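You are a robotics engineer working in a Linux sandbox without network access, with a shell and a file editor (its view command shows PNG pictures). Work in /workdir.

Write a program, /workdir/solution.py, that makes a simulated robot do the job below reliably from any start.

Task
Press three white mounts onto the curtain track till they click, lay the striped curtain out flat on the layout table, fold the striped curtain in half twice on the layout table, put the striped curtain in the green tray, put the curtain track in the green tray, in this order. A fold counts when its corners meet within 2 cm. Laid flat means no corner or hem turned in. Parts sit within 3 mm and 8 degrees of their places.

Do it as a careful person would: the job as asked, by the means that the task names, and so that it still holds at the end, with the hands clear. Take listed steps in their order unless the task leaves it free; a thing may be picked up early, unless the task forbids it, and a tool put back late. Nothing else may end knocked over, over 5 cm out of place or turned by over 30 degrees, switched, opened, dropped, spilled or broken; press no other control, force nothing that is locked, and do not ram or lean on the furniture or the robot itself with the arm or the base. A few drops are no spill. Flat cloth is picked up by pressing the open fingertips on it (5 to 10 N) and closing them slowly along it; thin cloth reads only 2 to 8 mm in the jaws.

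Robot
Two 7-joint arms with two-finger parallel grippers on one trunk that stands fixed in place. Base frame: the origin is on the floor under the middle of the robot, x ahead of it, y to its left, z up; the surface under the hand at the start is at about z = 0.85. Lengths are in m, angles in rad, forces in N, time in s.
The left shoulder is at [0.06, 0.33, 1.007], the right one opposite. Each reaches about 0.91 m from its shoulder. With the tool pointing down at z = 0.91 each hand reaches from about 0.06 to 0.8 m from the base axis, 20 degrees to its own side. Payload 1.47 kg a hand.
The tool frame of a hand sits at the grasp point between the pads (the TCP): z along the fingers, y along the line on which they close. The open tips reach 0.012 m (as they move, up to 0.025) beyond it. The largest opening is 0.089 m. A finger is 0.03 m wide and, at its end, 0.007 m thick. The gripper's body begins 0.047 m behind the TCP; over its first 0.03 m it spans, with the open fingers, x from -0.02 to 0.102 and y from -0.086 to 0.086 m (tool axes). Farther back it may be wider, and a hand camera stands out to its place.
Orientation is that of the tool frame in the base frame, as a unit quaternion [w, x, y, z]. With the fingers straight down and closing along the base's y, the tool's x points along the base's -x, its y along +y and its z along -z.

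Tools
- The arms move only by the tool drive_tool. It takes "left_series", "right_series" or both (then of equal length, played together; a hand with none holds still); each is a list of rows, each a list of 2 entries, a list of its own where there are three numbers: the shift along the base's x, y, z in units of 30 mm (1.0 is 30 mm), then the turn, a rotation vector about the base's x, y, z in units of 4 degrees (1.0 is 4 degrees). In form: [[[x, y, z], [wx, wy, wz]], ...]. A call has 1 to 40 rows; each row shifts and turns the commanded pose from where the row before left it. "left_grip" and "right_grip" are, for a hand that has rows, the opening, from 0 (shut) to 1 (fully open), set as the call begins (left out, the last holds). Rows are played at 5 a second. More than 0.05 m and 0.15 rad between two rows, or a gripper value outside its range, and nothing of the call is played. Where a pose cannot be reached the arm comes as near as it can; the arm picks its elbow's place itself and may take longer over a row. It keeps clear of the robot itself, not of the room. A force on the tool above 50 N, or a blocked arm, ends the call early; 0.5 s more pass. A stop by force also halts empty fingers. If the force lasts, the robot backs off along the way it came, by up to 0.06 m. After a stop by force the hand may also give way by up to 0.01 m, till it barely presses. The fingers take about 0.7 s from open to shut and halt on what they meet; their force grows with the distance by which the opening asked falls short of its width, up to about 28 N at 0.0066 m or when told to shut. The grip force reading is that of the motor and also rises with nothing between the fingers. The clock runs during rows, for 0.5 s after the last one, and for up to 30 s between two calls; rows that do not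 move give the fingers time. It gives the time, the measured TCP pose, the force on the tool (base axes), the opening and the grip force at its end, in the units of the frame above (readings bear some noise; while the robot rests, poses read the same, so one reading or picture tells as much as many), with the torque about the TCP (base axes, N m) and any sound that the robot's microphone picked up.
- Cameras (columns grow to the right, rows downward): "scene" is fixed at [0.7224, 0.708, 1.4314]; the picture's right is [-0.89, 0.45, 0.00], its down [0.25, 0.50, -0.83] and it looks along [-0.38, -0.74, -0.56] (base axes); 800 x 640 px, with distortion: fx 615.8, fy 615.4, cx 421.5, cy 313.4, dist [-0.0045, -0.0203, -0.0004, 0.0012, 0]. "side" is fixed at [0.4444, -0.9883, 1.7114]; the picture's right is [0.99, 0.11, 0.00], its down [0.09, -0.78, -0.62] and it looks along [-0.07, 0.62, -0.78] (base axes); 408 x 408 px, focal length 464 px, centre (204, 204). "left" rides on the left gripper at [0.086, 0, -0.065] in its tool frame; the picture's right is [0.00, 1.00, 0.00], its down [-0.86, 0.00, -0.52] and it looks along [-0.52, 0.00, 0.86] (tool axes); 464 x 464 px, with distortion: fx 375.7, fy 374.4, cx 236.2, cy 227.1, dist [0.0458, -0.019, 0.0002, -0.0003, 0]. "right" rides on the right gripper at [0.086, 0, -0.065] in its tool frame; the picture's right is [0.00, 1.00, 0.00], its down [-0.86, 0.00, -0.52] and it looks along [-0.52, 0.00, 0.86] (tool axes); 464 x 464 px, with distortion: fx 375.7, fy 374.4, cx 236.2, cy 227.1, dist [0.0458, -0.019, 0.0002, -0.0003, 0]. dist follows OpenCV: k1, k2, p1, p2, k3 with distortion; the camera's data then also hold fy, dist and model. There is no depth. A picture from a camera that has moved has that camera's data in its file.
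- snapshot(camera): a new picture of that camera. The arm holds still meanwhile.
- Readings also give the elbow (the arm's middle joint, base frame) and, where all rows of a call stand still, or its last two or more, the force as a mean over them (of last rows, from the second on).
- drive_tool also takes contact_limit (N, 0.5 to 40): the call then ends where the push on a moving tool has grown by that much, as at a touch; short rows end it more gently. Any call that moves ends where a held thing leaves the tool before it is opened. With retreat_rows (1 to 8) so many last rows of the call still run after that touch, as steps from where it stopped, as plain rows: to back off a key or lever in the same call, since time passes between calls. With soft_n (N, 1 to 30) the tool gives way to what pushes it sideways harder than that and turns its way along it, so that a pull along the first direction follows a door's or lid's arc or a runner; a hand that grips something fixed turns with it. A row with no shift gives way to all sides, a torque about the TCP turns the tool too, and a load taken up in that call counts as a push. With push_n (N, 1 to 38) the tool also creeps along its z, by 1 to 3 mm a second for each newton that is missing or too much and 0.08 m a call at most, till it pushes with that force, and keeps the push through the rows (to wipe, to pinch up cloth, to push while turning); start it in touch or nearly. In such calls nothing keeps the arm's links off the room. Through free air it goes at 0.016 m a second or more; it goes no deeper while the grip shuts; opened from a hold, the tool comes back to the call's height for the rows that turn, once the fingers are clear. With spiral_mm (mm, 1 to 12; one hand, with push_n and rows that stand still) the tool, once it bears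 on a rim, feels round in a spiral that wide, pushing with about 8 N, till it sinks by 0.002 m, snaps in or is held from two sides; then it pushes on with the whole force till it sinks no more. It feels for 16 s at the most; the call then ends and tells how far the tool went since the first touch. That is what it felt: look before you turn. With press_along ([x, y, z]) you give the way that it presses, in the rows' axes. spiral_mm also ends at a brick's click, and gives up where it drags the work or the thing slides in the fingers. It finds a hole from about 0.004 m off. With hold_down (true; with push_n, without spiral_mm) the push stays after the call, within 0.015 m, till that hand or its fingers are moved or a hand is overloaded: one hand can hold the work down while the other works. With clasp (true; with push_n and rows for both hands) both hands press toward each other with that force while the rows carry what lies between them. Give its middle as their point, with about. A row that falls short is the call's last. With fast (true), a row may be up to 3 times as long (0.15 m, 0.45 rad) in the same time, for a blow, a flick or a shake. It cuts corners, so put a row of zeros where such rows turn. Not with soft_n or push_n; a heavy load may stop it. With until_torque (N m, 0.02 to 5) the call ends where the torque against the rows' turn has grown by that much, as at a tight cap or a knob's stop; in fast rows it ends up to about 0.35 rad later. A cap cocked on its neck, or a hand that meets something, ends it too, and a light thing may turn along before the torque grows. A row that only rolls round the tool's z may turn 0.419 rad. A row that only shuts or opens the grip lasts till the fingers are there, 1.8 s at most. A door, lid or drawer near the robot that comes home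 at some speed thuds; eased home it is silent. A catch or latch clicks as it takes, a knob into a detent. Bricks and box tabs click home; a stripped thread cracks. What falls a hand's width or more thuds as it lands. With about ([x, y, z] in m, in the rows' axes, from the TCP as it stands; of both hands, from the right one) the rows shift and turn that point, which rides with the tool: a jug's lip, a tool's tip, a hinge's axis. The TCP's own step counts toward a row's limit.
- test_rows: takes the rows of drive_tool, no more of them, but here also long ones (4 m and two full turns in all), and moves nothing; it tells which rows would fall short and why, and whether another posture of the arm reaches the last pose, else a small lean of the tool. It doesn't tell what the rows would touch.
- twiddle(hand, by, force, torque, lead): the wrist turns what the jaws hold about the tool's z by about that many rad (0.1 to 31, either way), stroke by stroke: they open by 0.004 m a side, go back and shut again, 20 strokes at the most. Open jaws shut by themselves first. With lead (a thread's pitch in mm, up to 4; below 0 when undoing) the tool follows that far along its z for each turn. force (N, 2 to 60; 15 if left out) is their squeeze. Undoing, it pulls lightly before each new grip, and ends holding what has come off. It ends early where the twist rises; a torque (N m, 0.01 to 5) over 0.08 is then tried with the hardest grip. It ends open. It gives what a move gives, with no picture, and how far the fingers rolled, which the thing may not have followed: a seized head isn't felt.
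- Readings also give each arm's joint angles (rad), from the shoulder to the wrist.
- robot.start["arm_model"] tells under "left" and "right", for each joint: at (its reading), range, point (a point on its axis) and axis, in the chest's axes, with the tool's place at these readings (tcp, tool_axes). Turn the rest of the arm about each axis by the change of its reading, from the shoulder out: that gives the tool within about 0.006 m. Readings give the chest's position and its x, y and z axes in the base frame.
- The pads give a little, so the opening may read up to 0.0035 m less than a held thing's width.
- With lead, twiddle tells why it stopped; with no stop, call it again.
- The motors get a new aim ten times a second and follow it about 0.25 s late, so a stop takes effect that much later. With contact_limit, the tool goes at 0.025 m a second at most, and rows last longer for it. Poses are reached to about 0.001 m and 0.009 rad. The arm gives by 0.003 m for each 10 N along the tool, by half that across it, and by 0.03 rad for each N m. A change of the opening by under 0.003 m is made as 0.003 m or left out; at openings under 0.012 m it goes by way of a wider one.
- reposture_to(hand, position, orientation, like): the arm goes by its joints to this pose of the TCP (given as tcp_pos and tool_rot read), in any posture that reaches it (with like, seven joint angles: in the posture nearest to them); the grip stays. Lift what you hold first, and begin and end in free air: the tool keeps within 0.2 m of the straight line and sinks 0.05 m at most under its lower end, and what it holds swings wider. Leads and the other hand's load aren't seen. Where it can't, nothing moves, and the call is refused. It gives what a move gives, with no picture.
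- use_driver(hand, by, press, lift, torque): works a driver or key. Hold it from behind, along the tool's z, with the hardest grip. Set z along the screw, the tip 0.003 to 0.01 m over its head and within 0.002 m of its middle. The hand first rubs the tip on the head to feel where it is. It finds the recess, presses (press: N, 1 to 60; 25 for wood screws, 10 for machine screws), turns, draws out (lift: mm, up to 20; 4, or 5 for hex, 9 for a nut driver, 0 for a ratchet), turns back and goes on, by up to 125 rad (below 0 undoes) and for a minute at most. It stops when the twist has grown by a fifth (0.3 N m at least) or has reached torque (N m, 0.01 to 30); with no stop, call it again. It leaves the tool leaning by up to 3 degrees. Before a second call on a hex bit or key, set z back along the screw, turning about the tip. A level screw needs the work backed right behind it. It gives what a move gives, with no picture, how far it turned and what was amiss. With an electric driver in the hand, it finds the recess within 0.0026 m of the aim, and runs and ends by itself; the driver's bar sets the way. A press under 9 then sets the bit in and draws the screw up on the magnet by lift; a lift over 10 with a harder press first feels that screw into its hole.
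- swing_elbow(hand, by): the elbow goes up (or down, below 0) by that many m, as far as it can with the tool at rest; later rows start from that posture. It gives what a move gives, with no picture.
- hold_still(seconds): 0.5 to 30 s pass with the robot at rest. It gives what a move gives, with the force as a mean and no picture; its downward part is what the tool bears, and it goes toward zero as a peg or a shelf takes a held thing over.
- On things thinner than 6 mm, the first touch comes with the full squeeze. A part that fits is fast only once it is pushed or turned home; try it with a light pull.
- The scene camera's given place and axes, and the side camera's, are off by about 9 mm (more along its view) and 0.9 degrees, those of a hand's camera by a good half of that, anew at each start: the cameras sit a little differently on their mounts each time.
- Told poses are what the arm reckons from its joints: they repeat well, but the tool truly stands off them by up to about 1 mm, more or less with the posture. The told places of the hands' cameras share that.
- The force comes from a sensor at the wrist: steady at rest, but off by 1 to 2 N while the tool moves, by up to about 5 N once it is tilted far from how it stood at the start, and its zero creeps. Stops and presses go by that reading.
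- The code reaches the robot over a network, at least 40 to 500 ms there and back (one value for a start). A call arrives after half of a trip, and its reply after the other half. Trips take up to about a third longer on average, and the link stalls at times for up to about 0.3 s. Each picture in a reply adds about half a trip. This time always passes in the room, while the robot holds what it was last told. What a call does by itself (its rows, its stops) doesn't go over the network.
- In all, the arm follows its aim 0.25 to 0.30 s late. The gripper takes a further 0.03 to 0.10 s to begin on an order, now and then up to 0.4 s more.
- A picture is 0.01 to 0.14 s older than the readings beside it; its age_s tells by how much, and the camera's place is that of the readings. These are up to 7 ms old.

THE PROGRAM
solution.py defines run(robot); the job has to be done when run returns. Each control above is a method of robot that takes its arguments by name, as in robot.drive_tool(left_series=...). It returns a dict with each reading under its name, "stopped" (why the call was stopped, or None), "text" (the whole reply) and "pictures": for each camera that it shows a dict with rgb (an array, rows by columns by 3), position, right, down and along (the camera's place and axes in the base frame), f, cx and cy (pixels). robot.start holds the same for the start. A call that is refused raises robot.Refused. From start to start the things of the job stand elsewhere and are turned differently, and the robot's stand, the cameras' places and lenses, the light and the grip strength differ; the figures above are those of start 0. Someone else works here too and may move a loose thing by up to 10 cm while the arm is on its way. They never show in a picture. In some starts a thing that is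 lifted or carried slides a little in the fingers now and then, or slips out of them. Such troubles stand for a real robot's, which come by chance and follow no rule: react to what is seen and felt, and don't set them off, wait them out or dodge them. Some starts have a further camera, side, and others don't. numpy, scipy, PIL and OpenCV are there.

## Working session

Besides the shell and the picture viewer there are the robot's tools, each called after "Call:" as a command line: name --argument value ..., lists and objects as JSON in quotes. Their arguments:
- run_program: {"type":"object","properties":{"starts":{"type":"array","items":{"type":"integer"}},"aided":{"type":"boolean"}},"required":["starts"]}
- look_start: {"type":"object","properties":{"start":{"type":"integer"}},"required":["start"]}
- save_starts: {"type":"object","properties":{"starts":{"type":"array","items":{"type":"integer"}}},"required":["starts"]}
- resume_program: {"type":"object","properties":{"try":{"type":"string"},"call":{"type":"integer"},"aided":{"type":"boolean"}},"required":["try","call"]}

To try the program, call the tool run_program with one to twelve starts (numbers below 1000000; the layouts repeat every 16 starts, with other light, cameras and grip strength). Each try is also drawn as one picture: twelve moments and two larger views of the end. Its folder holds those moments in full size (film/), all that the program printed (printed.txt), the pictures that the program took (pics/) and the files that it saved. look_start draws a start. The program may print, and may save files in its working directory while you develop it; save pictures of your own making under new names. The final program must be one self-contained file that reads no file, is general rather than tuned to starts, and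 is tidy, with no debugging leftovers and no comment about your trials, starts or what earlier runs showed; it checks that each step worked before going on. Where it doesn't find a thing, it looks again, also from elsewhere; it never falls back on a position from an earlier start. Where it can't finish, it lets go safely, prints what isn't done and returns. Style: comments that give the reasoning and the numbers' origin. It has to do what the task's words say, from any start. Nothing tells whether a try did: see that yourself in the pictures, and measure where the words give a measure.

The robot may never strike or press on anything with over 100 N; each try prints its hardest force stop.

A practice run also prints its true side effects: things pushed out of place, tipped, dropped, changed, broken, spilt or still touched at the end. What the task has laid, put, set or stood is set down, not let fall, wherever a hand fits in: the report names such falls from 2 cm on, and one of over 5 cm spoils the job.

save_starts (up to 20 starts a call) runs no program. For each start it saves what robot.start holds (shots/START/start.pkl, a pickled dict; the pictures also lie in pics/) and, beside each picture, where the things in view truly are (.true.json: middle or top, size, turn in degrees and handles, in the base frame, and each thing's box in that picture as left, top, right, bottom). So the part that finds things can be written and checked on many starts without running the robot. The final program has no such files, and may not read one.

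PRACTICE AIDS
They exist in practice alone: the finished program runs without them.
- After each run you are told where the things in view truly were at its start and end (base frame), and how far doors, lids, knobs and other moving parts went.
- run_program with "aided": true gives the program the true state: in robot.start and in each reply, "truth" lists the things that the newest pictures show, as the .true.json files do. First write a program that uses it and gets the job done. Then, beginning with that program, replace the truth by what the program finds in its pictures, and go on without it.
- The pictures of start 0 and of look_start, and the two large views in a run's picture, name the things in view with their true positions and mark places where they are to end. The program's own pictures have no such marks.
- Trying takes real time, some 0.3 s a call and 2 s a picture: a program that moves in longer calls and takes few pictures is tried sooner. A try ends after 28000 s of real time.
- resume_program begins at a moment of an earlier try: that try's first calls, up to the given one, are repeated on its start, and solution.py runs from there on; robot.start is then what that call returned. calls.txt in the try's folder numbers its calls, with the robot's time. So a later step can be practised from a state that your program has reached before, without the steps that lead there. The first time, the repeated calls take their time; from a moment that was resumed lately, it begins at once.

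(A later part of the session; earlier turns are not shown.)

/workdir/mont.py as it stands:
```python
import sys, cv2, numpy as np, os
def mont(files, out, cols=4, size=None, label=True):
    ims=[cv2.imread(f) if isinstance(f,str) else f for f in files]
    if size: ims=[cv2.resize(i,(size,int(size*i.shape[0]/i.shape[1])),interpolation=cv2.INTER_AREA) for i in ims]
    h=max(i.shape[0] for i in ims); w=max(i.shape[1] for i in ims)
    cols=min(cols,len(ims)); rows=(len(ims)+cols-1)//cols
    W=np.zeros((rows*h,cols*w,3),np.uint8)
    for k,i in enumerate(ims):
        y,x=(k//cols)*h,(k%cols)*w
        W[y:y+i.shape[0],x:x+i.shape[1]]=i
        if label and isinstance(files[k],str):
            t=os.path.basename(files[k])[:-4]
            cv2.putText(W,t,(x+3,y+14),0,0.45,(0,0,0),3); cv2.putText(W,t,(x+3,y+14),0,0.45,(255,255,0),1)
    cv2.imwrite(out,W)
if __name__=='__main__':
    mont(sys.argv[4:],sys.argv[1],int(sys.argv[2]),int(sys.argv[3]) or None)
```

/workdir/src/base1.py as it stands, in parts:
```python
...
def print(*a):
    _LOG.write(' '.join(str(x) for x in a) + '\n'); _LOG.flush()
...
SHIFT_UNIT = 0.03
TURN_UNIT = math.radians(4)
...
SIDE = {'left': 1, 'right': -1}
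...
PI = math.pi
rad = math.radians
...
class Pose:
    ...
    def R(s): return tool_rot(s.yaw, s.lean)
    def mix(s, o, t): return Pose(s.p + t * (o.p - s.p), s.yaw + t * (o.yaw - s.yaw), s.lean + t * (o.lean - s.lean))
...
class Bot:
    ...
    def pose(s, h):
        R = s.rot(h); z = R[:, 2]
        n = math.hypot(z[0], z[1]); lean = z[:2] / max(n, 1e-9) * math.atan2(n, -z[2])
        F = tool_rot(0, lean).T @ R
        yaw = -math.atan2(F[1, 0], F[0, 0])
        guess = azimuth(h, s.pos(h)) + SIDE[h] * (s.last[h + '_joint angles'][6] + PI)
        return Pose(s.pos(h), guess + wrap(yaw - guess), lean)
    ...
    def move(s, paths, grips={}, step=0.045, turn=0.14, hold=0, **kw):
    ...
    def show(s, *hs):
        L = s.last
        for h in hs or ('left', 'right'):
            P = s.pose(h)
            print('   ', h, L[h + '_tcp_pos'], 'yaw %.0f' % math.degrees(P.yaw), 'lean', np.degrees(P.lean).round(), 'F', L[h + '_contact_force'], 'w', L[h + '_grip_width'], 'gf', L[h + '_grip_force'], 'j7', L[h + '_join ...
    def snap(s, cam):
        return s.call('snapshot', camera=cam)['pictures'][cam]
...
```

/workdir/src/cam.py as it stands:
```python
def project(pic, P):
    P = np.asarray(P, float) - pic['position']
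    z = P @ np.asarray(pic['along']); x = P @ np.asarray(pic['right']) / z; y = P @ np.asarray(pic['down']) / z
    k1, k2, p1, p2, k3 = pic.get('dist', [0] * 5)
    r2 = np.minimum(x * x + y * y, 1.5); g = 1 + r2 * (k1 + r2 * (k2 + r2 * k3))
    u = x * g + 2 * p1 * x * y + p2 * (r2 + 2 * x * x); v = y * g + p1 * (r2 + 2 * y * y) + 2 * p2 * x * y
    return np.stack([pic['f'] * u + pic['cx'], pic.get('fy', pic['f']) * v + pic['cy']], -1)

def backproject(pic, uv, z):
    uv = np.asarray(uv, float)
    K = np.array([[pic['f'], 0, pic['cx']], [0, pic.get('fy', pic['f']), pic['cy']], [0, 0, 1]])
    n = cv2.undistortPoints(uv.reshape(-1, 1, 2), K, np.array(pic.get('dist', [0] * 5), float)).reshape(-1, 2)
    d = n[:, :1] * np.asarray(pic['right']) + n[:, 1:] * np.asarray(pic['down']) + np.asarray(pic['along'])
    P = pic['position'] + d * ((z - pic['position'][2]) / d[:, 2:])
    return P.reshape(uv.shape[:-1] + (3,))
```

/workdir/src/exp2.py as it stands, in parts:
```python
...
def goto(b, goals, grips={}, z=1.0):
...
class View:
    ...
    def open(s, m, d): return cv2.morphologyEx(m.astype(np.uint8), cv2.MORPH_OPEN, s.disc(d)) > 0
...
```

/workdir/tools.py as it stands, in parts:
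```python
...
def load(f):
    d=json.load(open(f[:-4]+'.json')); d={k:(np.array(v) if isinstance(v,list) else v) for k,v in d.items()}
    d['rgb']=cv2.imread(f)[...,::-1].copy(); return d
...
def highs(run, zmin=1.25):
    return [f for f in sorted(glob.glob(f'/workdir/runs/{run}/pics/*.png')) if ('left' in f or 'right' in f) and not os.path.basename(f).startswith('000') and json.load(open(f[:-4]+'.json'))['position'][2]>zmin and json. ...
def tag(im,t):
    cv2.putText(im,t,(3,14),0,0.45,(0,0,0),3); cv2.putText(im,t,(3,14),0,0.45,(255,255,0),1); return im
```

```bash
cd /workdir; short(){ sed -E "s/\{'name': 'track mount', 'centre': (\[[^]]*\]), 'size': \[[^]]*\], 'yaw': [-0-9.]*, 'tilt': ([0-9]*)[^}]*\}/M\1t\2/g; s/\{'name': 'curtain track', 'centre': (\[[^]]*\])[^}]*\}/T\1/g" | grep -v "snapshot" | cut -c1-230; }; for d in 004_start0 004_start9 005_start11 005_start15 005_start4; do echo == $d; n=$(grep -nE "'tilt': (180|7[0-9])" runs/$d/log.txt | head -1 | cut -d: -f1); sed -n "$((n-12)),$((n+3))p" runs/$d/log.txt | short; done
```

```text
== 004_start0
[M[0.425, -0.119, 0.873]t0, M[0.482, -0.019, 0.873]t0, M[0.542, 0.08, 0.903]t1]
[68 drive_tool real 1.6 sim 1.2] 
    left [0.5424, 0.0807, 0.9022] yaw 152 lean [-0. -0.] F [-0.4, 0.0, 0.1] w 0.0257 gf 27.9 j7 -0.119 elb 1.269
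target [0.54214582 0.07995687 0.8912    ]
[69 drive_tool real 33.0 sim 15.3] stopped in row 3 (left hand): it sank and bears again, or is held from two sides; the commanded pose is now the measured one the left tool went since the first touch: [0.0074, -0.0034, -0.0124]
    left [0.5497, 0.077, 0.8869] yaw 152 lean [-1.  1.] F [-0.1, 0.1, 1.3] w 0.0254 gf 28.1 j7 -0.122 elb 1.2591
[M[0.423, -0.115, 0.873]t0, M[0.478, -0.014, 0.873]t0, M[0.546, 0.079, 0.873]t50] [T[0.478, -0.014, 0.86]]
[71 drive_tool real 1.4 sim 1.1] 
[72 drive_tool real 1.2 sim 1.0] 
[M[0.423, -0.115, 0.873]t0, M[0.478, -0.014, 0.873]t0, M[0.585, 0.054, 0.861]t180] [T[0.478, -0.014, 0.86]]
TRACK 0.43061454830783563 right [0.49642277 0.01923555 0.8785    ] 4.206243497306334 [-0. -0.] [ 0.64   -0.492   0.8785] 4.71238898038469
[75 drive_tool real 0.9 sim 1.1] 
== 004_start9
[M[0.373, 0.109, 0.874]t0, M[0.484, 0.079, 0.873]t0, M[0.599, 0.049, 0.902]t0]
[68 drive_tool real 2.3 sim 1.1] 
    right [0.5989, 0.0486, 0.9025] yaw -142 lean [-0.  0.] F [-0.1, 0.1, 0.1] w 0.0256 gf 27.5 j7 -0.058 elb 1.191
target [0.59896084 0.04875967 0.8912    ]
[69 drive_tool real 44.4 sim 17.4]  the right tool went since the first touch: [0.0001, -0.0003, -0.0018]
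    right [0.6001, 0.0489, 0.8974] yaw -141 lean [0. 0.] F [1.5, -2.1, 7.8] w 0.0256 gf 27.6 j7 -0.056 elb 1.1902
[M[0.37, 0.108, 0.874]t0, M[0.481, 0.077, 0.873]t0, M[0.599, 0.048, 0.88]t11] [T[0.481, 0.076, 0.86]]
[71 drive_tool real 2.3 sim 1.6] 
[72 drive_tool real 1.9 sim 1.9] 
[M[0.37, 0.108, 0.874]t0, M[0.481, 0.077, 0.873]t0, M[0.638, 0.075, 0.861]t180] [T[0.481, 0.077, 0.86]]
TRACK 0.5091543646475803 right [0.51752794 0.06652578 0.8785    ] -0.2792526803190927 [ 0. -0.] [ 0.64   -0.368   0.8785] 4.71238898038469
[75 drive_tool real 2.0 sim 1.3] 
== 005_start11
[M[0.645, 0.019, 0.921]t1, M[0.503, -0.06, 0.861]t0, M[0.663, 0.184, 0.861]t0]
[39 drive_tool real 1.7 sim 0.9] 
    left [0.6452, 0.0156, 0.9389] yaw 143 lean [ 0. -0.] F [0.0, 0.3, 0.1] w 0.0255 gf 27.6 j7 0.286 elb 1.103
target [ 0.6953606  -0.16965461  0.8915    ]
[40 drive_tool real 1.5 sim 0.7] 
    left [0.6449, 0.0151, 0.9379] yaw 143 lean [ 0. -0.] F [0.2, 0.1, 0.4] w 0.0255 gf 27.4 j7 0.286 elb 1.102
[M[0.645, 0.016, 0.919]t1, M[0.503, -0.06, 0.861]t0, M[0.663, 0.184, 0.861]t0] [T[0.747, -0.067, 0.86]]
[42 drive_tool real 1.7 sim 1.1] 
[43 drive_tool real 1.0 sim 0.8] 
[M[0.633, -0.054, 0.861]t180, M[0.503, -0.06, 0.861]t0, M[0.663, 0.184, 0.861]t0] [T[0.747, -0.067, 0.86]]
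[45 drive_tool real 1.2 sim 0.8] 
[46 drive_tool real 3.1 sim 2.4] 
[47 swing_elbow real 2.7 sim 2.0] 
== 005_start15
[M[0.371, 0.108, 0.873]t0, M[0.482, 0.078, 0.874]t0, M[0.596, 0.048, 0.903]t1]
[71 drive_tool real 2.5 sim 1.3] 
    right [0.5946, 0.047, 0.9029] yaw -141 lean [-0. -0.] F [0.6, 0.2, 0.2] w 0.0257 gf 27.5 j7 -0.148 elb 1.1941
target [0.59448588 0.04759414 0.8917    ]
[72 drive_tool real 3.5 sim 1.6] 
    right [0.5987, 0.05, 0.8966] yaw -140 lean [1. 1.] F [3.5, 1.0, 17.8] w 0.0252 gf 27.4 j7 -0.152 elb 1.1949
[M[0.371, 0.108, 0.873]t0, M[0.482, 0.078, 0.874]t0, M[0.599, 0.049, 0.88]t16] [T[0.482, 0.078, 0.86]]
[74 drive_tool real 3.2 sim 1.8] 
[75 drive_tool real 2.0 sim 1.0] 
[M[0.371, 0.108, 0.873]t0, M[0.481, 0.078, 0.874]t0, M[0.595, 0.18, 0.861]t72] [T[0.482, 0.078, 0.86]]
TRACK 0.5108996938995747 right [0.44529482 0.08783512 0.8785    ] -0.2617993877991494 [ 0. -0.] [ 0.69   -0.292   0.8785] 4.71238898038469
[78 drive_tool real 1.6 sim 1.3] 
== 005_start4
[26 drive_tool real 4.1 sim 2.5] 
MOUNT left [0.706 0.279 0.879] 3.926990816987241 [-0. -0.]
[28 drive_tool real 3.6 sim 2.3] 
[29 drive_tool real 1.6 sim 1.2] 
[31 drive_tool real 1.7 sim 1.2] 
[32 drive_tool real 1.9 sim 1.1]  heard: thud
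    left [0.7059, 0.279, 0.8791] yaw 225 lean [0. 0.] F [0.3, 0.3, 0.1] w 0.0 gf 22.3 j7 0.536 elb 1.1681
[34 drive_tool real 4.3 sim 2.6] 
[M[0.722, 0.215, 0.861]t71, M[0.707, 0.169, 0.861]t71, M[0.594, 0.386, 0.861]t0]
[36 drive_tool real 1.2 sim 1.1] 
    left [0.5918, 0.0504, 0.9019] yaw 202 lean [0. 0.] F [0.0, 0.0, -0.3] w 0.0 gf 21.7 j7 0.562 elb 1.2191
target [0.59198957 0.05027524 0.8911    ]
```

```bash
mkdir -p /workdir/dev && cd /workdir && cat > dev/cal_test.py <<'E'
import sys, math, time, glob, os, json, re
sys.path.insert(0,'/workdir')
import numpy as np, cv2
from scipy.optimize import least_squares
from scipy.spatial.transform import Rotation as Rot
from tools import load, project, backproject
TABLE=0.85
def corrected(pic, d):
    A = np.array([pic['right'], pic['down'], pic['along']], float).T
    B = A @ Rot.from_rotvec(d[3:]).as_matrix()
    return dict(pic, position=pic['position'] + A @ d[:3], right=B[:, 0], down=B[:, 1], along=B[:, 2])
RES=0.001
def texture(pic, box):
    X, Y = np.meshgrid(np.arange(box[0], box[1], RES), np.arange(box[2], box[3], RES), indexing='ij')
    uv = project(pic, np.stack([X, Y, np.full_like(X, TABLE)], -1)).astype(np.float32)
    im = cv2.GaussianBlur(pic['rgb'].astype(np.float32), (0, 0), 0.7) + 4
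    a = np.log(im[..., 0] / im[..., 1]); b = np.log(im[..., 1] / im[..., 2])
    ok = np.ones(im.shape[:2], np.uint8); ok[305:, :115] = 0; ok[305:, 350:] = 0
    w = (a > 0.1) & (a < 0.36) & (b > 0.22) & (b < 0.6) & (ok > 0)
    a -= np.median(a[w]); b -= np.median(b[w])
    wood = (np.abs(cv2.blur(a,(5,5))) < 0.12) & (np.abs(cv2.blur(b,(5,5))) < 0.2) & (ok > 0)
    f = lambda m: cv2.remap(m, uv[..., 0], uv[..., 1], cv2.INTER_LINEAR, borderMode=cv2.BORDER_CONSTANT)
    g = f(np.log(im.sum(2)))
    g = cv2.GaussianBlur(g, (0, 0), 1.0) - cv2.GaussianBlur(g, (0, 0), 4)
    return g, cv2.erode(f(wood.astype(np.uint8)), np.ones((45, 45), np.uint8)), uv
def calibrate(pics, hands, box=(0.2, 0.85, -0.45, 0.55)):
    d = np.zeros(12); H = 16
    for span in (22, 5):
        cur = [corrected(p, d[6 * h:6 * h + 6]) for p, h in zip(pics, hands)]
        T = [texture(p, box) for p in cur]; pairs = []
        for i in range(len(pics)):
            for j in range(i):
                both = T[i][1] & T[j][1]; m = H + span; both[:m] = 0; both[-m:] = 0; both[:, :m] = 0; both[:, -m:] = 0
                C = cv2.goodFeaturesToTrack(T[i][0], 40, 0.01, 15, mask=both, blockSize=7)
                A = []; B = []
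                for c, r in ([] if C is None else C[:, 0].astype(int)):
                    s = cv2.matchTemplate(T[j][0][r - m:r + m + 1, c - m:c + m + 1], T[i][0][r - H:r + H + 1, c - H:c + H + 1], cv2.TM_CCOEFF_NORMED)
                    y, x = np.unravel_index(s.argmax(), s.shape)
                    if s[y, x] < 0.7 or not (0 < y < 2 * span and 0 < x < 2 * span): continue
                    sub = lambda l, c0, u: 0.5 * (l - u) / (l - 2 * c0 + u)
                    A.append([box[0] + r * RES, box[2] + c * RES, TABLE])
                    B.append([box[0] + (r + y - span + sub(*s[y - 1:y + 2, x])) * RES, box[2] + (c + x - span + sub(*s[y, x - 1:x + 2])) * RES, TABLE])
                if len(A) > 2: pairs.append((i, j, project(cur[i], A), project(cur[j], B)))
        def res(d):
            cur = [corrected(p, d[6 * h:6 * h + 6]) for p, h in zip(pics, hands)]
            return np.concatenate([(backproject(cur[i], a, TABLE) - backproject(cur[j], b, TABLE))[:, :2].ravel() / 0.0005 for i, j, a, b in pairs] + [d / np.tile([0.005] * 3 + [0.009] * 3, 2)])
        d = least_squares(res, d, loss='soft_l1', x_scale=0.005).x
        d = least_squares(res, d, loss='cauchy', x_scale=0.005).x
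        r = res(d)[:-12] * 0.5
    return d, len(r) // 2, np.median(np.abs(r)), np.mean(np.abs(r) > 1.5)
if __name__ == '__main__':
    for run in sorted(glob.glob('/workdir/runs/005*')):
        fs = [f for f in sorted(glob.glob(run + '/pics/*.png')) if ('left' in f or 'right' in f)][:8]
        pics = [load(f) for f in fs]; hands = [int('right' in os.path.basename(f)) for f in fs]
        t = time.time(); d, n, med, out = calibrate(pics, hands)
        print(run[-8:], n, '%.2f mm out %.2f' % (med, out), (d.reshape(2, 6)[:, :3] * 1000).round(1).tolist(), np.degrees(d.reshape(2, 6)[:, 3:]).round(2).tolist(), '%.1fs' % (time.time() - t))
        np.save(run + '/cal.npy', d)
E
python3 dev/cal_test.py; cat runs/005_start13/pics/004_left.json
```

```text
5_start0 752 0.25 mm out 0.01 [[-2.3, -3.5, 4.1], [3.8, -1.2, -8.0]] [[0.43, -0.52, -0.22], [0.22, -0.56, 0.36]] 1.8s
5_start1 636 0.16 mm out 0.00 [[-7.1, -0.6, -4.0], [1.1, -3.4, 1.3]] [[-0.28, 0.25, -0.27], [0.08, 0.02, -0.4]] 1.5s
_start11 583 0.19 mm out 0.00 [[-1.9, 0.5, 6.1], [3.1, 2.4, -3.2]] [[-0.39, 0.27, 0.53], [0.48, 0.05, -0.22]] 1.4s
_start12 659 0.18 mm out 0.00 [[1.4, -2.4, -4.3], [5.9, 1.7, 5.7]] [[-0.02, 0.88, 0.02], [0.11, 0.05, -0.37]] 1.4s
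_start13 481 0.20 mm out 0.00 [[1.7, -4.3, -12.3], [-4.9, -3.0, 6.5]] [[0.1, -0.13, -0.44], [0.88, -0.1, -0.46]] 1.5s
_start14 696 0.18 mm out 0.00 [[2.2, 1.5, -2.1], [-0.1, -1.2, 2.0]] [[-0.48, 0.08, -0.13], [0.19, -0.03, 0.12]] 1.5s
_start15 712 0.23 mm out 0.00 [[2.9, -5.9, 6.4], [0.5, 1.7, 4.2]] [[-0.15, -0.12, 0.59], [-0.25, 0.03, -0.75]] 1.7s
5_start2 691 0.26 mm out 0.00 [[1.9, 4.4, 7.5], [-3.1, 0.3, 5.2]] [[0.34, -0.11, -0.23], [-0.38, 0.78, -0.06]] 1.6s
5_start4 693 0.16 mm out 0.00 [[0.5, 8.0, -3.0], [-3.4, 0.4, -1.3]] [[-0.4, -0.04, 0.05], [0.22, -0.34, -0.24]] 1.6s
5_start6 718 0.22 mm out 0.00 [[-1.1, 1.7, 4.2], [2.8, -3.3, -6.1]] [[-0.19, 0.17, 0.23], [-0.34, 0.39, 0.23]] 1.6s
5_start7 506 0.18 mm out 0.00 [[3.0, -5.1, 14.5], [1.1, 0.1, 3.9]] [[-0.24, -0.42, -0.14], [-0.38, -0.12, 0.4]] 1.4s
5_start8 676 0.18 mm out 0.01 [[-2.9, 2.2, -4.4], [1.5, 3.6, -17.7]] [[0.37, -0.19, 0.25], [0.23, 0.36, 0.33]] 1.7s
{"position": [0.4144, 0.1601, 1.0561], "right": [0.0019, 1.0, 0.0029], "down": [0.8578, -0.0032, 0.514], "along": [0.514, 0.0015, -0.8578], "f": 375.7, "cx": 236.2, "cy": 227.1, "fy": 374.4, "dist": [0.0458, -0.019, 0.0002, -0.0003, 0], "model": "radial", "age_s": 0.097}
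```

```bash
cd /workdir; cat > dev/stages.py <<'E'
import sys; sys.path.insert(0,'/workdir')
from tools import *; from mont import mont
ims=[]
for r in sys.argv[1:]:
    fs=highs(r)[2:8]
    for k in range(6):
        if k<len(fs):
            p=load(fs[k]); ims.append(tag(cv2.resize(cv2.imread(fs[k]),(320,320),interpolation=cv2.INTER_AREA),r[-7:]+' '+os.path.basename(fs[k])[:3]))
        else: ims.append(np.zeros((320,320,3),np.uint8))
mont(ims,'/workdir/view/m.png',6)
E
python3 dev/stages.py 005_start13 005_start1 005_start2 005_start6 005_start14 005_start12
```

```text
(no output)
```

View /workdir/view/m.png

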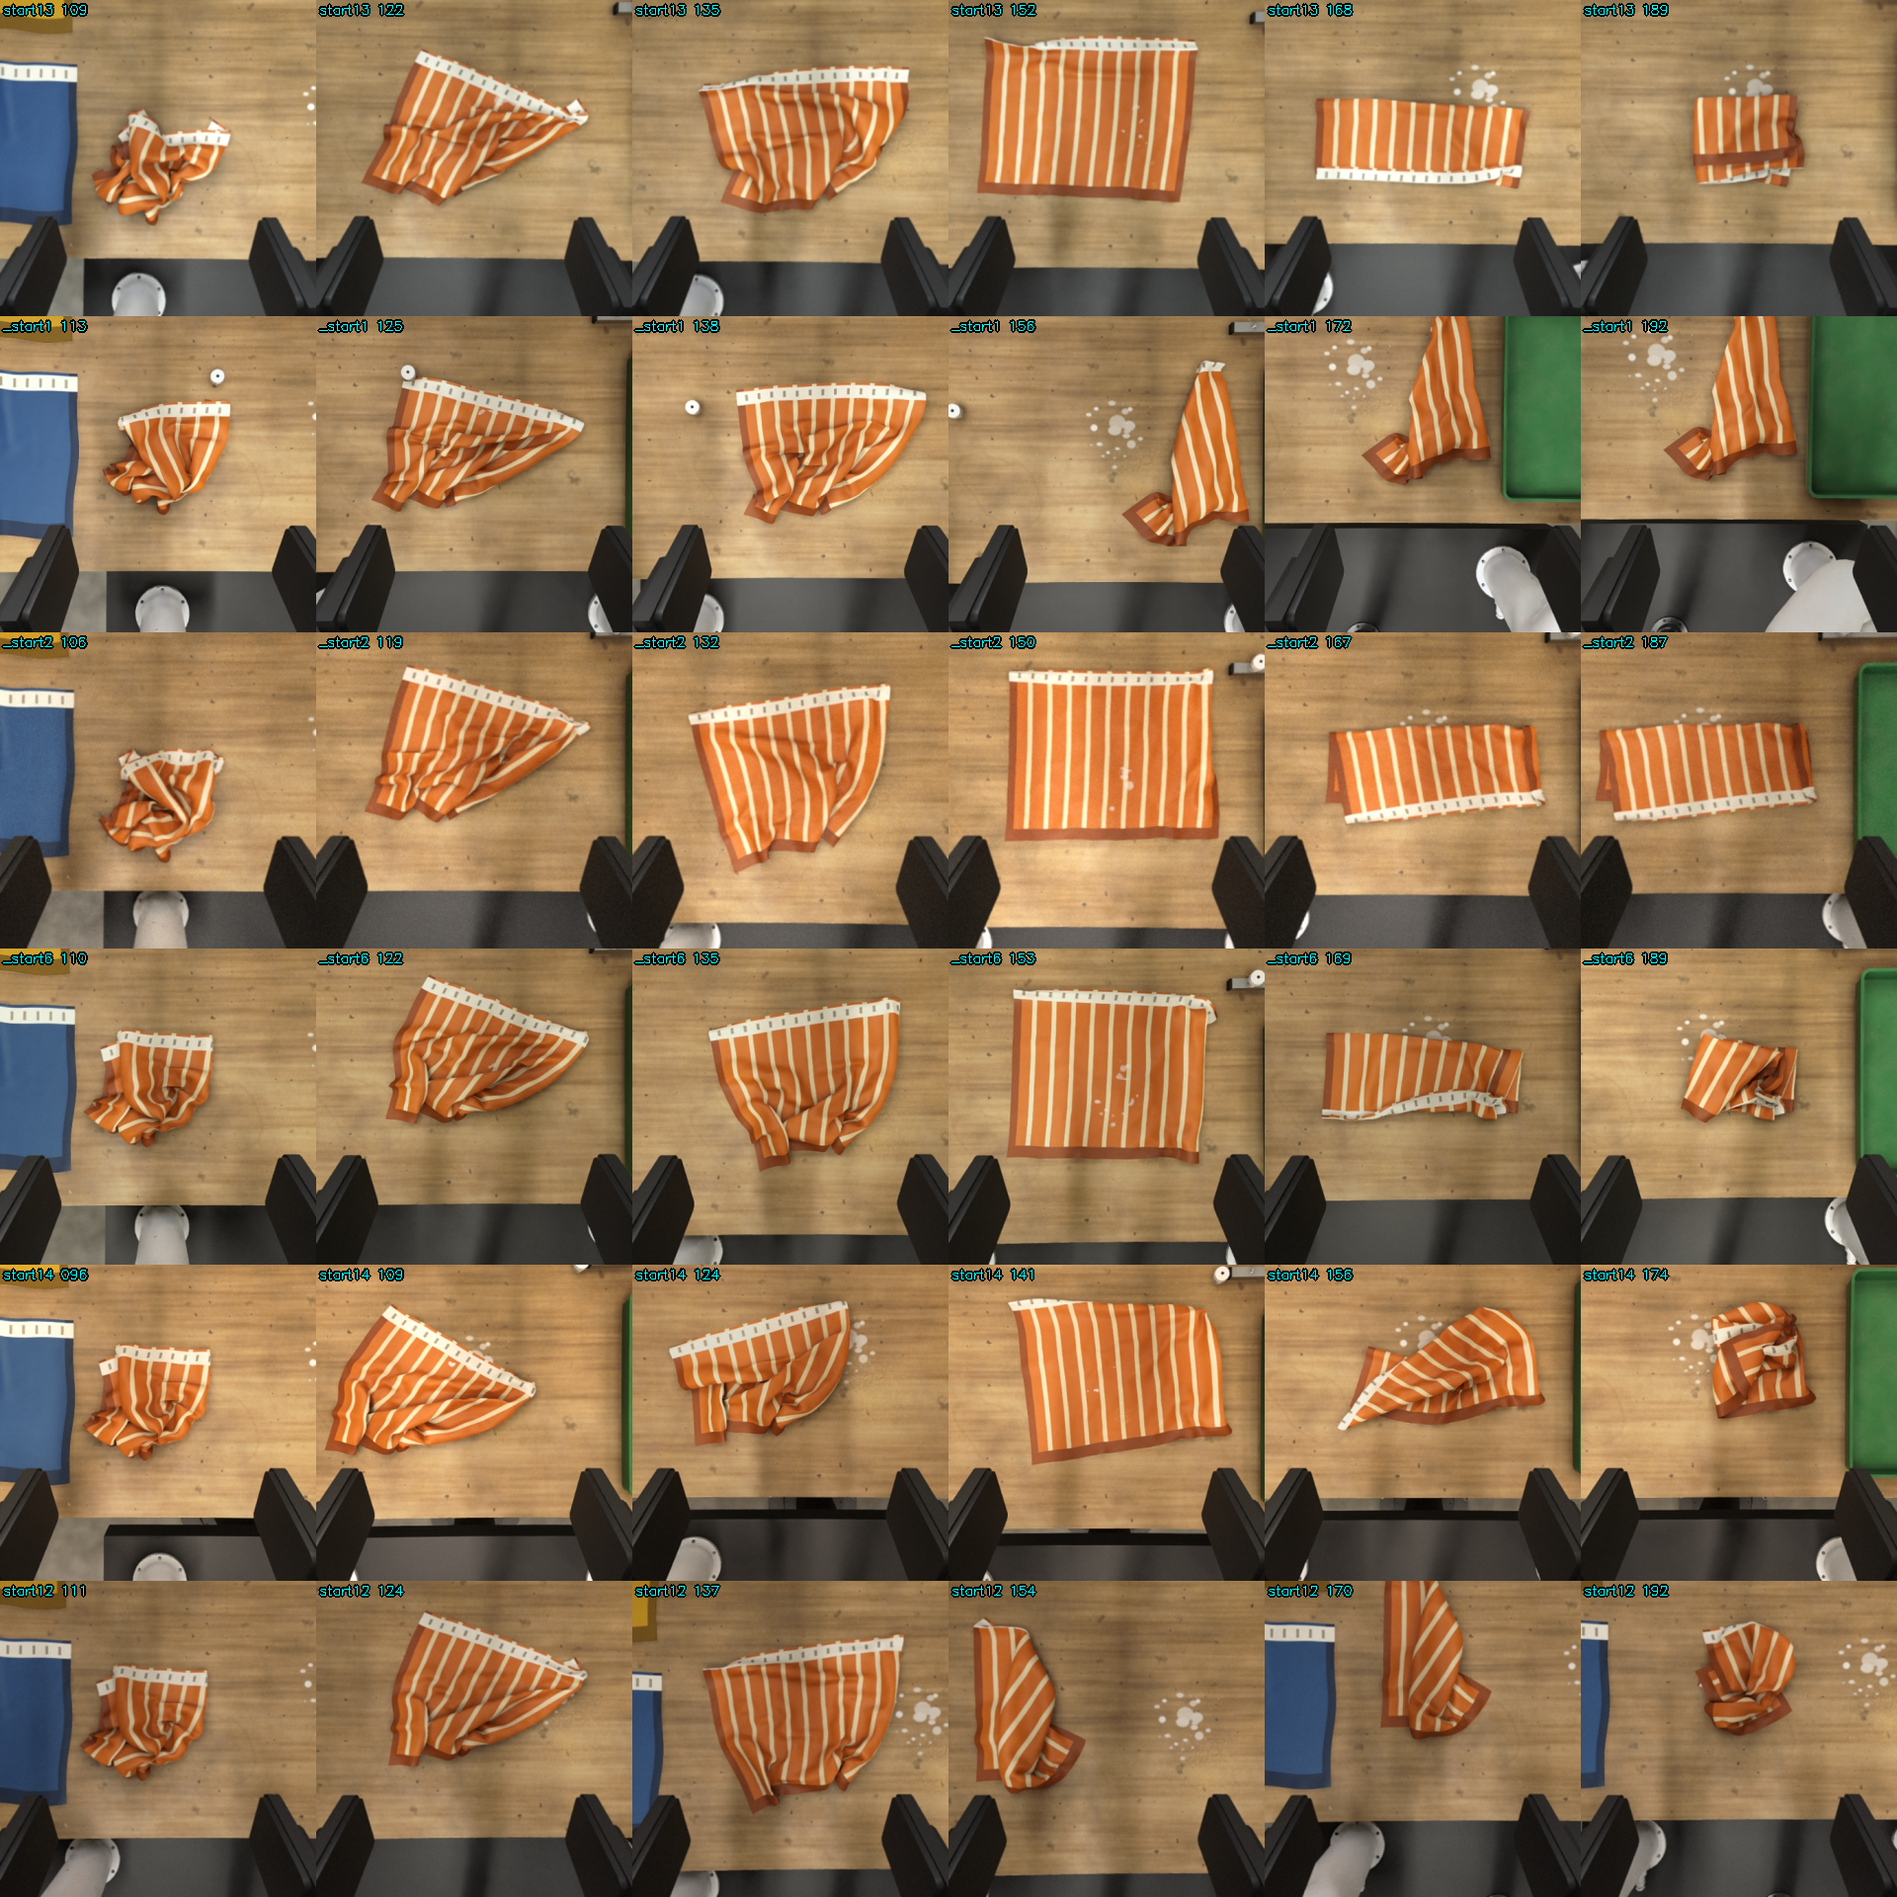

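```bash
cd /workdir; cat > src/exp4.py <<'E'
def run(robot):
    b = Bot(robot)
    def test(name, goals):
        rows = {}
        for h, gs in goals.items():
            a = b.pose(h); rows[h] = []
            for g in gs:
                for i in range(1, 5):
                    c = a.mix(g, 1 / (5 - i))
                    rows[h].append([((c.p - a.p) / SHIFT_UNIT).tolist(), (Rot.from_matrix(c.R() @ a.R().T).as_rotvec() / TURN_UNIT).tolist()]); a = c
        r = robot.test_rows(**{h + '_series': rows[h] for h in rows})
        print(name, '|', r['text'].replace('\n', ' ')[:420])
    goto(b, {h: Pose([0.45, SIDE[h] * 0.2, 1.05], SIDE[h] * rad(270)) for h in SIDE}); b.show()
    for half in (0.085, 0.065, 0.05):
        for out in (0, 0.15):
            P = lambda h, x, z, l=0: Pose([x, SIDE[h] * half, z], SIDE[h] * rad(270), (l, -SIDE[h] * out))
            test(f'half {half} out {out}', {h: [P(h, 0.6, 1.0), P(h, 0.66, 0.88), P(h, 0.47, 1.05), P(h, 0.30, 0.88, 0.5), P(h, 0.28, 0.88)] for h in SIDE})
    test('hang', {h: [Pose([0.27, SIDE[h] * 0.145, 1.28], SIDE[h] * rad(270)), Pose([0.22, SIDE[h] * 0.145, 1.28], SIDE[h] * rad(270)), Pose([0.69, SIDE[h] * 0.145, 0.88], SIDE[h] * rad(270))] for h in SIDE})
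    for x, half in ((0.6, 0.085), (0.3, 0.085), (0.6, 0.065), (0.3, 0.065)):
        b.move({h: Pose([x, SIDE[h] * half, 1.0], SIDE[h] * rad(270)) for h in SIDE}); b.show(); b.snap('scene'); 
    b.move({h: Pose([0.45, SIDE[h] * 0.16, 1.1], SIDE[h] * rad(270)) for h in SIDE})
    goto(b, {h: Pose([0.45, SIDE[h] * 0.145, 1.1], SIDE[h] * rad(180)) for h in SIDE}); b.show()
    for half in (0.145, 0.185):
      for y0, y1 in ((0.15, -0.08), (0.1, -0.1)):
        for sg in (1, -1):
            P = lambda h, a, y, z: Pose([0.46 - SIDE[h] * half * math.sin(a), y + SIDE[h] * half * math.cos(a), z], SIDE[h] * PI + a)
            test(f'turn half {half} y {y0} {y1} sg {sg}', {h: [P(h, sg * PI / 4, y0 / 2, 1.1), P(h, sg * PI / 2, y0, 1.08), P(h, sg * PI / 2, y1, 0.88)] for h in SIDE})
    for z in (1.3, 1.35, 1.4):
        test(f'survey {z}', {'left': [Pose([0.42, 0.3, 1.2], PI), Pose([0.42, 0.0, z], PI, (0.54, 0))], 'right': [Pose([0.33, -0.45, 1.1], -PI)] * 2})
E
head -c 0 /dev/null; (cat src/base1.py src/cam.py; sed -n '1,20p' src/exp2.py; cat src/exp4.py) > solution.py; python3 -c "import ast;ast.parse(open('solution.py').read())"
```

```text
(no output)
```

Call:
run_program --starts '[0]' --aided true

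```text
start 0: the program ran to its end; ended at 22 s after 29 calls; force stops 0; side effects: none; picture: runs/006_start0/film.png
truly, at the start (base frame, m): curtain track middle [0.461, -0.178, 0.86], turned -17.0 degrees; track mount middle [0.642, 0.292, 0.861], turned -148.0 degrees; track mount middle [0.693, -0.101, 0.861], turned -2.0 degrees; track mount middle [0.687, 0.17, 0.861], turned -55.0 degrees; striped curtain middle [0.343, 0.159, 0.866], its own corners [[0.33, 0.263, 0.851], [0.237, 0.146, 0.857], [0.45, 0.076, 0.851], [0.456, 0.247, 0.851]], 25% lying open; layout table top [0.44, -0.2, 0.85], turned -90.0 degrees; green tray top [0.385, -0.58, 0.854], turned -90.0 degrees
truly, at the end (base frame, m): curtain track middle [0.461, -0.178, 0.86], turned -17.0 degrees; track mount middle [0.642, 0.292, 0.861], turned -148.0 degrees; track mount middle [0.693, -0.101, 0.861], turned -2.0 degrees; track mount middle [0.687, 0.17, 0.861], turned -55.0 degrees; striped curtain middle [0.343, 0.159, 0.866], its own corners [[0.33, 0.263, 0.851], [0.237, 0.146, 0.857], [0.45, 0.076, 0.851], [0.456, 0.247, 0.851]], 25% lying open; layout table top [0.44, -0.2, 0.85], turned -90.0 degrees; green tray top [0.385, -0.58, 0.854], turned -90.0 degrees
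```

```bash
cd /workdir; cat runs/006_start0/log.txt; python3 mont.py view/m.png 2 640 runs/006_start0/pics/0*[1-9]_scene.png runs/006_start0/pics/0[1-9]0_scene.png 2>/dev/null || python3 mont.py view/m.png 2 640 $(ls runs/006_start0/pics/*_scene.png | tail -4)
```

```text
[1 drive_tool real 6.7 sim 4.2] 
    left [0.4498, 0.2011, 1.0491] yaw 270 lean [-0. -0.] F [-0.2, 0.0, 0.0] w 0.0889 gf 0.1 j7 1.841 elb 1.304
    right [0.4496, -0.2001, 1.0501] yaw -270 lean [-0.  0.] F [-0.2, -0.1, -0.1] w 0.0889 gf 0.0 j7 1.885 elb 1.304
half 0.085 out 0 | every row is in reach
half 0.085 out 0.15 | every row is in reach
half 0.065 out 0 | every row is in reach
half 0.065 out 0.15 | every row is in reach
half 0.05 out 0 | every row is in reach
half 0.05 out 0.15 | every row is in reach
hang | every row is in reach
[2 drive_tool real 2.6 sim 3.0] 
    left [0.5993, 0.0849, 1.0009] yaw 270 lean [0. 0.] F [0.1, -0.3, 0.3] w 0.0889 gf 0.0 j7 2.07 elb 1.253
    right [0.5998, -0.0857, 1.0015] yaw -270 lean [-0. -0.] F [0.1, 0.3, 0.1] w 0.0889 gf 0.1 j7 1.997 elb 1.2542
[3 snapshot real 2.9 sim 0.0] 
[4 drive_tool real 3.3 sim 2.9] 
    left [0.3011, 0.0842, 0.9994] yaw 270 lean [-0.  0.] F [0.1, -0.1, 0.0] w 0.0889 gf 0.1 j7 2.196 elb 1.2889
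    right [0.3015, -0.0839, 0.9988] yaw -270 lean [ 0. -0.] F [-0.2, 0.3, 0.1] w 0.0889 gf 0.0 j7 2.283 elb 1.2929
[5 snapshot real 1.9 sim 0.0] 
[6 drive_tool real 4.3 sim 3.0] 
    left [0.5991, 0.0659, 1.0013] yaw 270 lean [0. 0.] F [-0.4, 0.1, 0.2] w 0.0889 gf 0.0 j7 2.105 elb 1.2479
    right [0.5979, -0.0647, 1.0011] yaw -270 lean [-0.  0.] F [-0.2, -0.2, -0.1] w 0.0889 gf 0.1 j7 2.047 elb 1.2502
[7 snapshot real 2.1 sim 0.0] 
[8 drive_tool real 5.1 sim 2.9] 
    left [0.3012, 0.0653, 0.9991] yaw 270 lean [-0.  0.] F [-0.2, -0.1, 0.1] w 0.0889 gf 0.1 j7 2.239 elb 1.293
    right [0.3009, -0.0653, 0.9992] yaw -270 lean [ 0. -0.] F [0.0, -0.1, 0.1] w 0.0889 gf 0.1 j7 2.335 elb 1.296
[9 snapshot real 1.9 sim 0.0] 
[10 drive_tool real 4.3 sim 2.6] 
[11 drive_tool real 5.0 sim 2.8] 
    left [0.45, 0.146, 1.0997] yaw 180 lean [-0.  0.] F [-0.2, 0.1, 0.1] w 0.0889 gf 0.1 j7 0.422 elb 1.3049
    right [0.4493, -0.1451, 1.0999] yaw -180 lean [-0. -0.] F [0.0, 0.2, 0.0] w 0.0889 gf 0.1 j7 0.452 elb 1.3051
turn half 0.145 y 0.15 -0.08 sg 1 | right hand would fall short: row 6, 7, 8, 9 (row 6: the arm is stretched; short by 0.024 m and 0.105 rad; another posture of the arm reaches the last pose)
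turn half 0.145 y 0.15 -0.08 sg -1 | every row is in reach
turn half 0.145 y 0.1 -0.1 sg 1 | right hand would fall short: row 7, 8, 9 (row 7: the arm is stretched; short by 0.031 m and 0.157 rad; another posture of the arm reaches the last pose)
turn half 0.145 y 0.1 -0.1 sg -1 | every row is in reach
turn half 0.185 y 0.15 -0.08 sg 1 | right hand would fall short: row 6, 7, 8, 9, 10 (row 6: the arm is stretched; short by 0.053 m and 0.192 rad; another posture of the arm reaches the last pose)
turn half 0.185 y 0.15 -0.08 sg -1 | every row is in reach
turn half 0.185 y 0.1 -0.1 sg 1 | right hand would fall short: row 6, 7, 8, 9, 10 (row 6: the arm is stretched; short by 0.024 m and 0.105 rad; another posture of the arm reaches the last pose)
turn half 0.185 y 0.1 -0.1 sg -1 | left hand would fall short: row 12 (row 12: the arm is stretched; short by 0.047 m and 0.0 rad; no clear posture reaches the last pose from here; it does with the tool turned by [-0.192, -0.192, 0.0] rad about the base axes)
survey 1.3 | every row is in reach
survey 1.35 | every row is in reach
survey 1.4 | left hand would fall short: row 8 (row 8: the arm is stretched; short by 0.033 m and 0.052 rad; no clear posture reaches the last pose from here; it does with the tool turned by [-0.157, -0.192, -0.087] rad about the base axes)
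```

View /workdir/view/m.png

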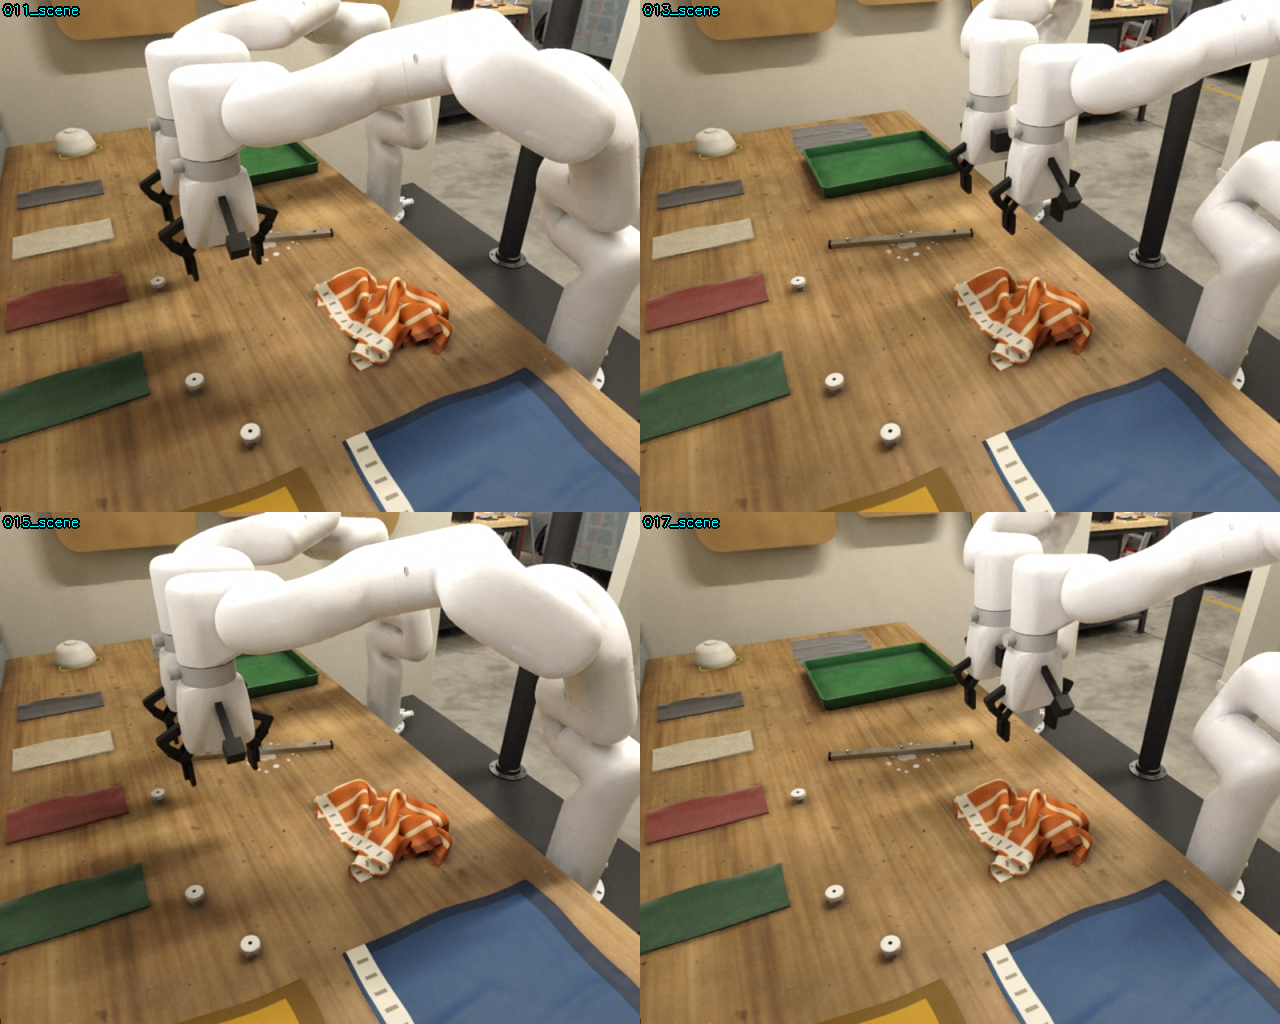

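```bash
cd /workdir; ls runs/005_start4/pics/*.png | sed -n 12,19p | xargs -n1 basename | tr '\n' ' '; ls runs/004_start9/pics/*.png | sed -n 26,34p | xargs -n1 basename | tr '\n' ' ';  ls runs/005_start11/pics/*.png | sed -n 12,24p | xargs -n1 basename | tr '\n' ' '; python3 mont.py view/m.png 4 464 $(ls runs/005_start4/pics/*.png | sed -n '13,17p') $(ls runs/005_start11/pics/*.png | grep -E "left|right" | sed -n '15,17p') $(ls runs/005_start15/pics/*.png | grep -E "left|right" | sed -n '26,27p')  $(ls runs/004_start9/pics/*.png | grep -E "left|right" | sed -n '25,26p')
```

```text
017_right.png 022_right.png 027_right.png 031_scene.png 034_left.png 038_left.png 040_left.png 044_left.png 067_left.png 068_scene.png 072_right.png 076_right.png 078_right.png 082_right.png 085_right.png 086_scene.png 090_right.png 020_right.png 024_right.png 029_right.png 034_scene.png 037_left.png 041_left.png 043_left.png 046_left.png 050_left.png 055_scene.png 058_right.png 062_right.png 064_right.png 
```

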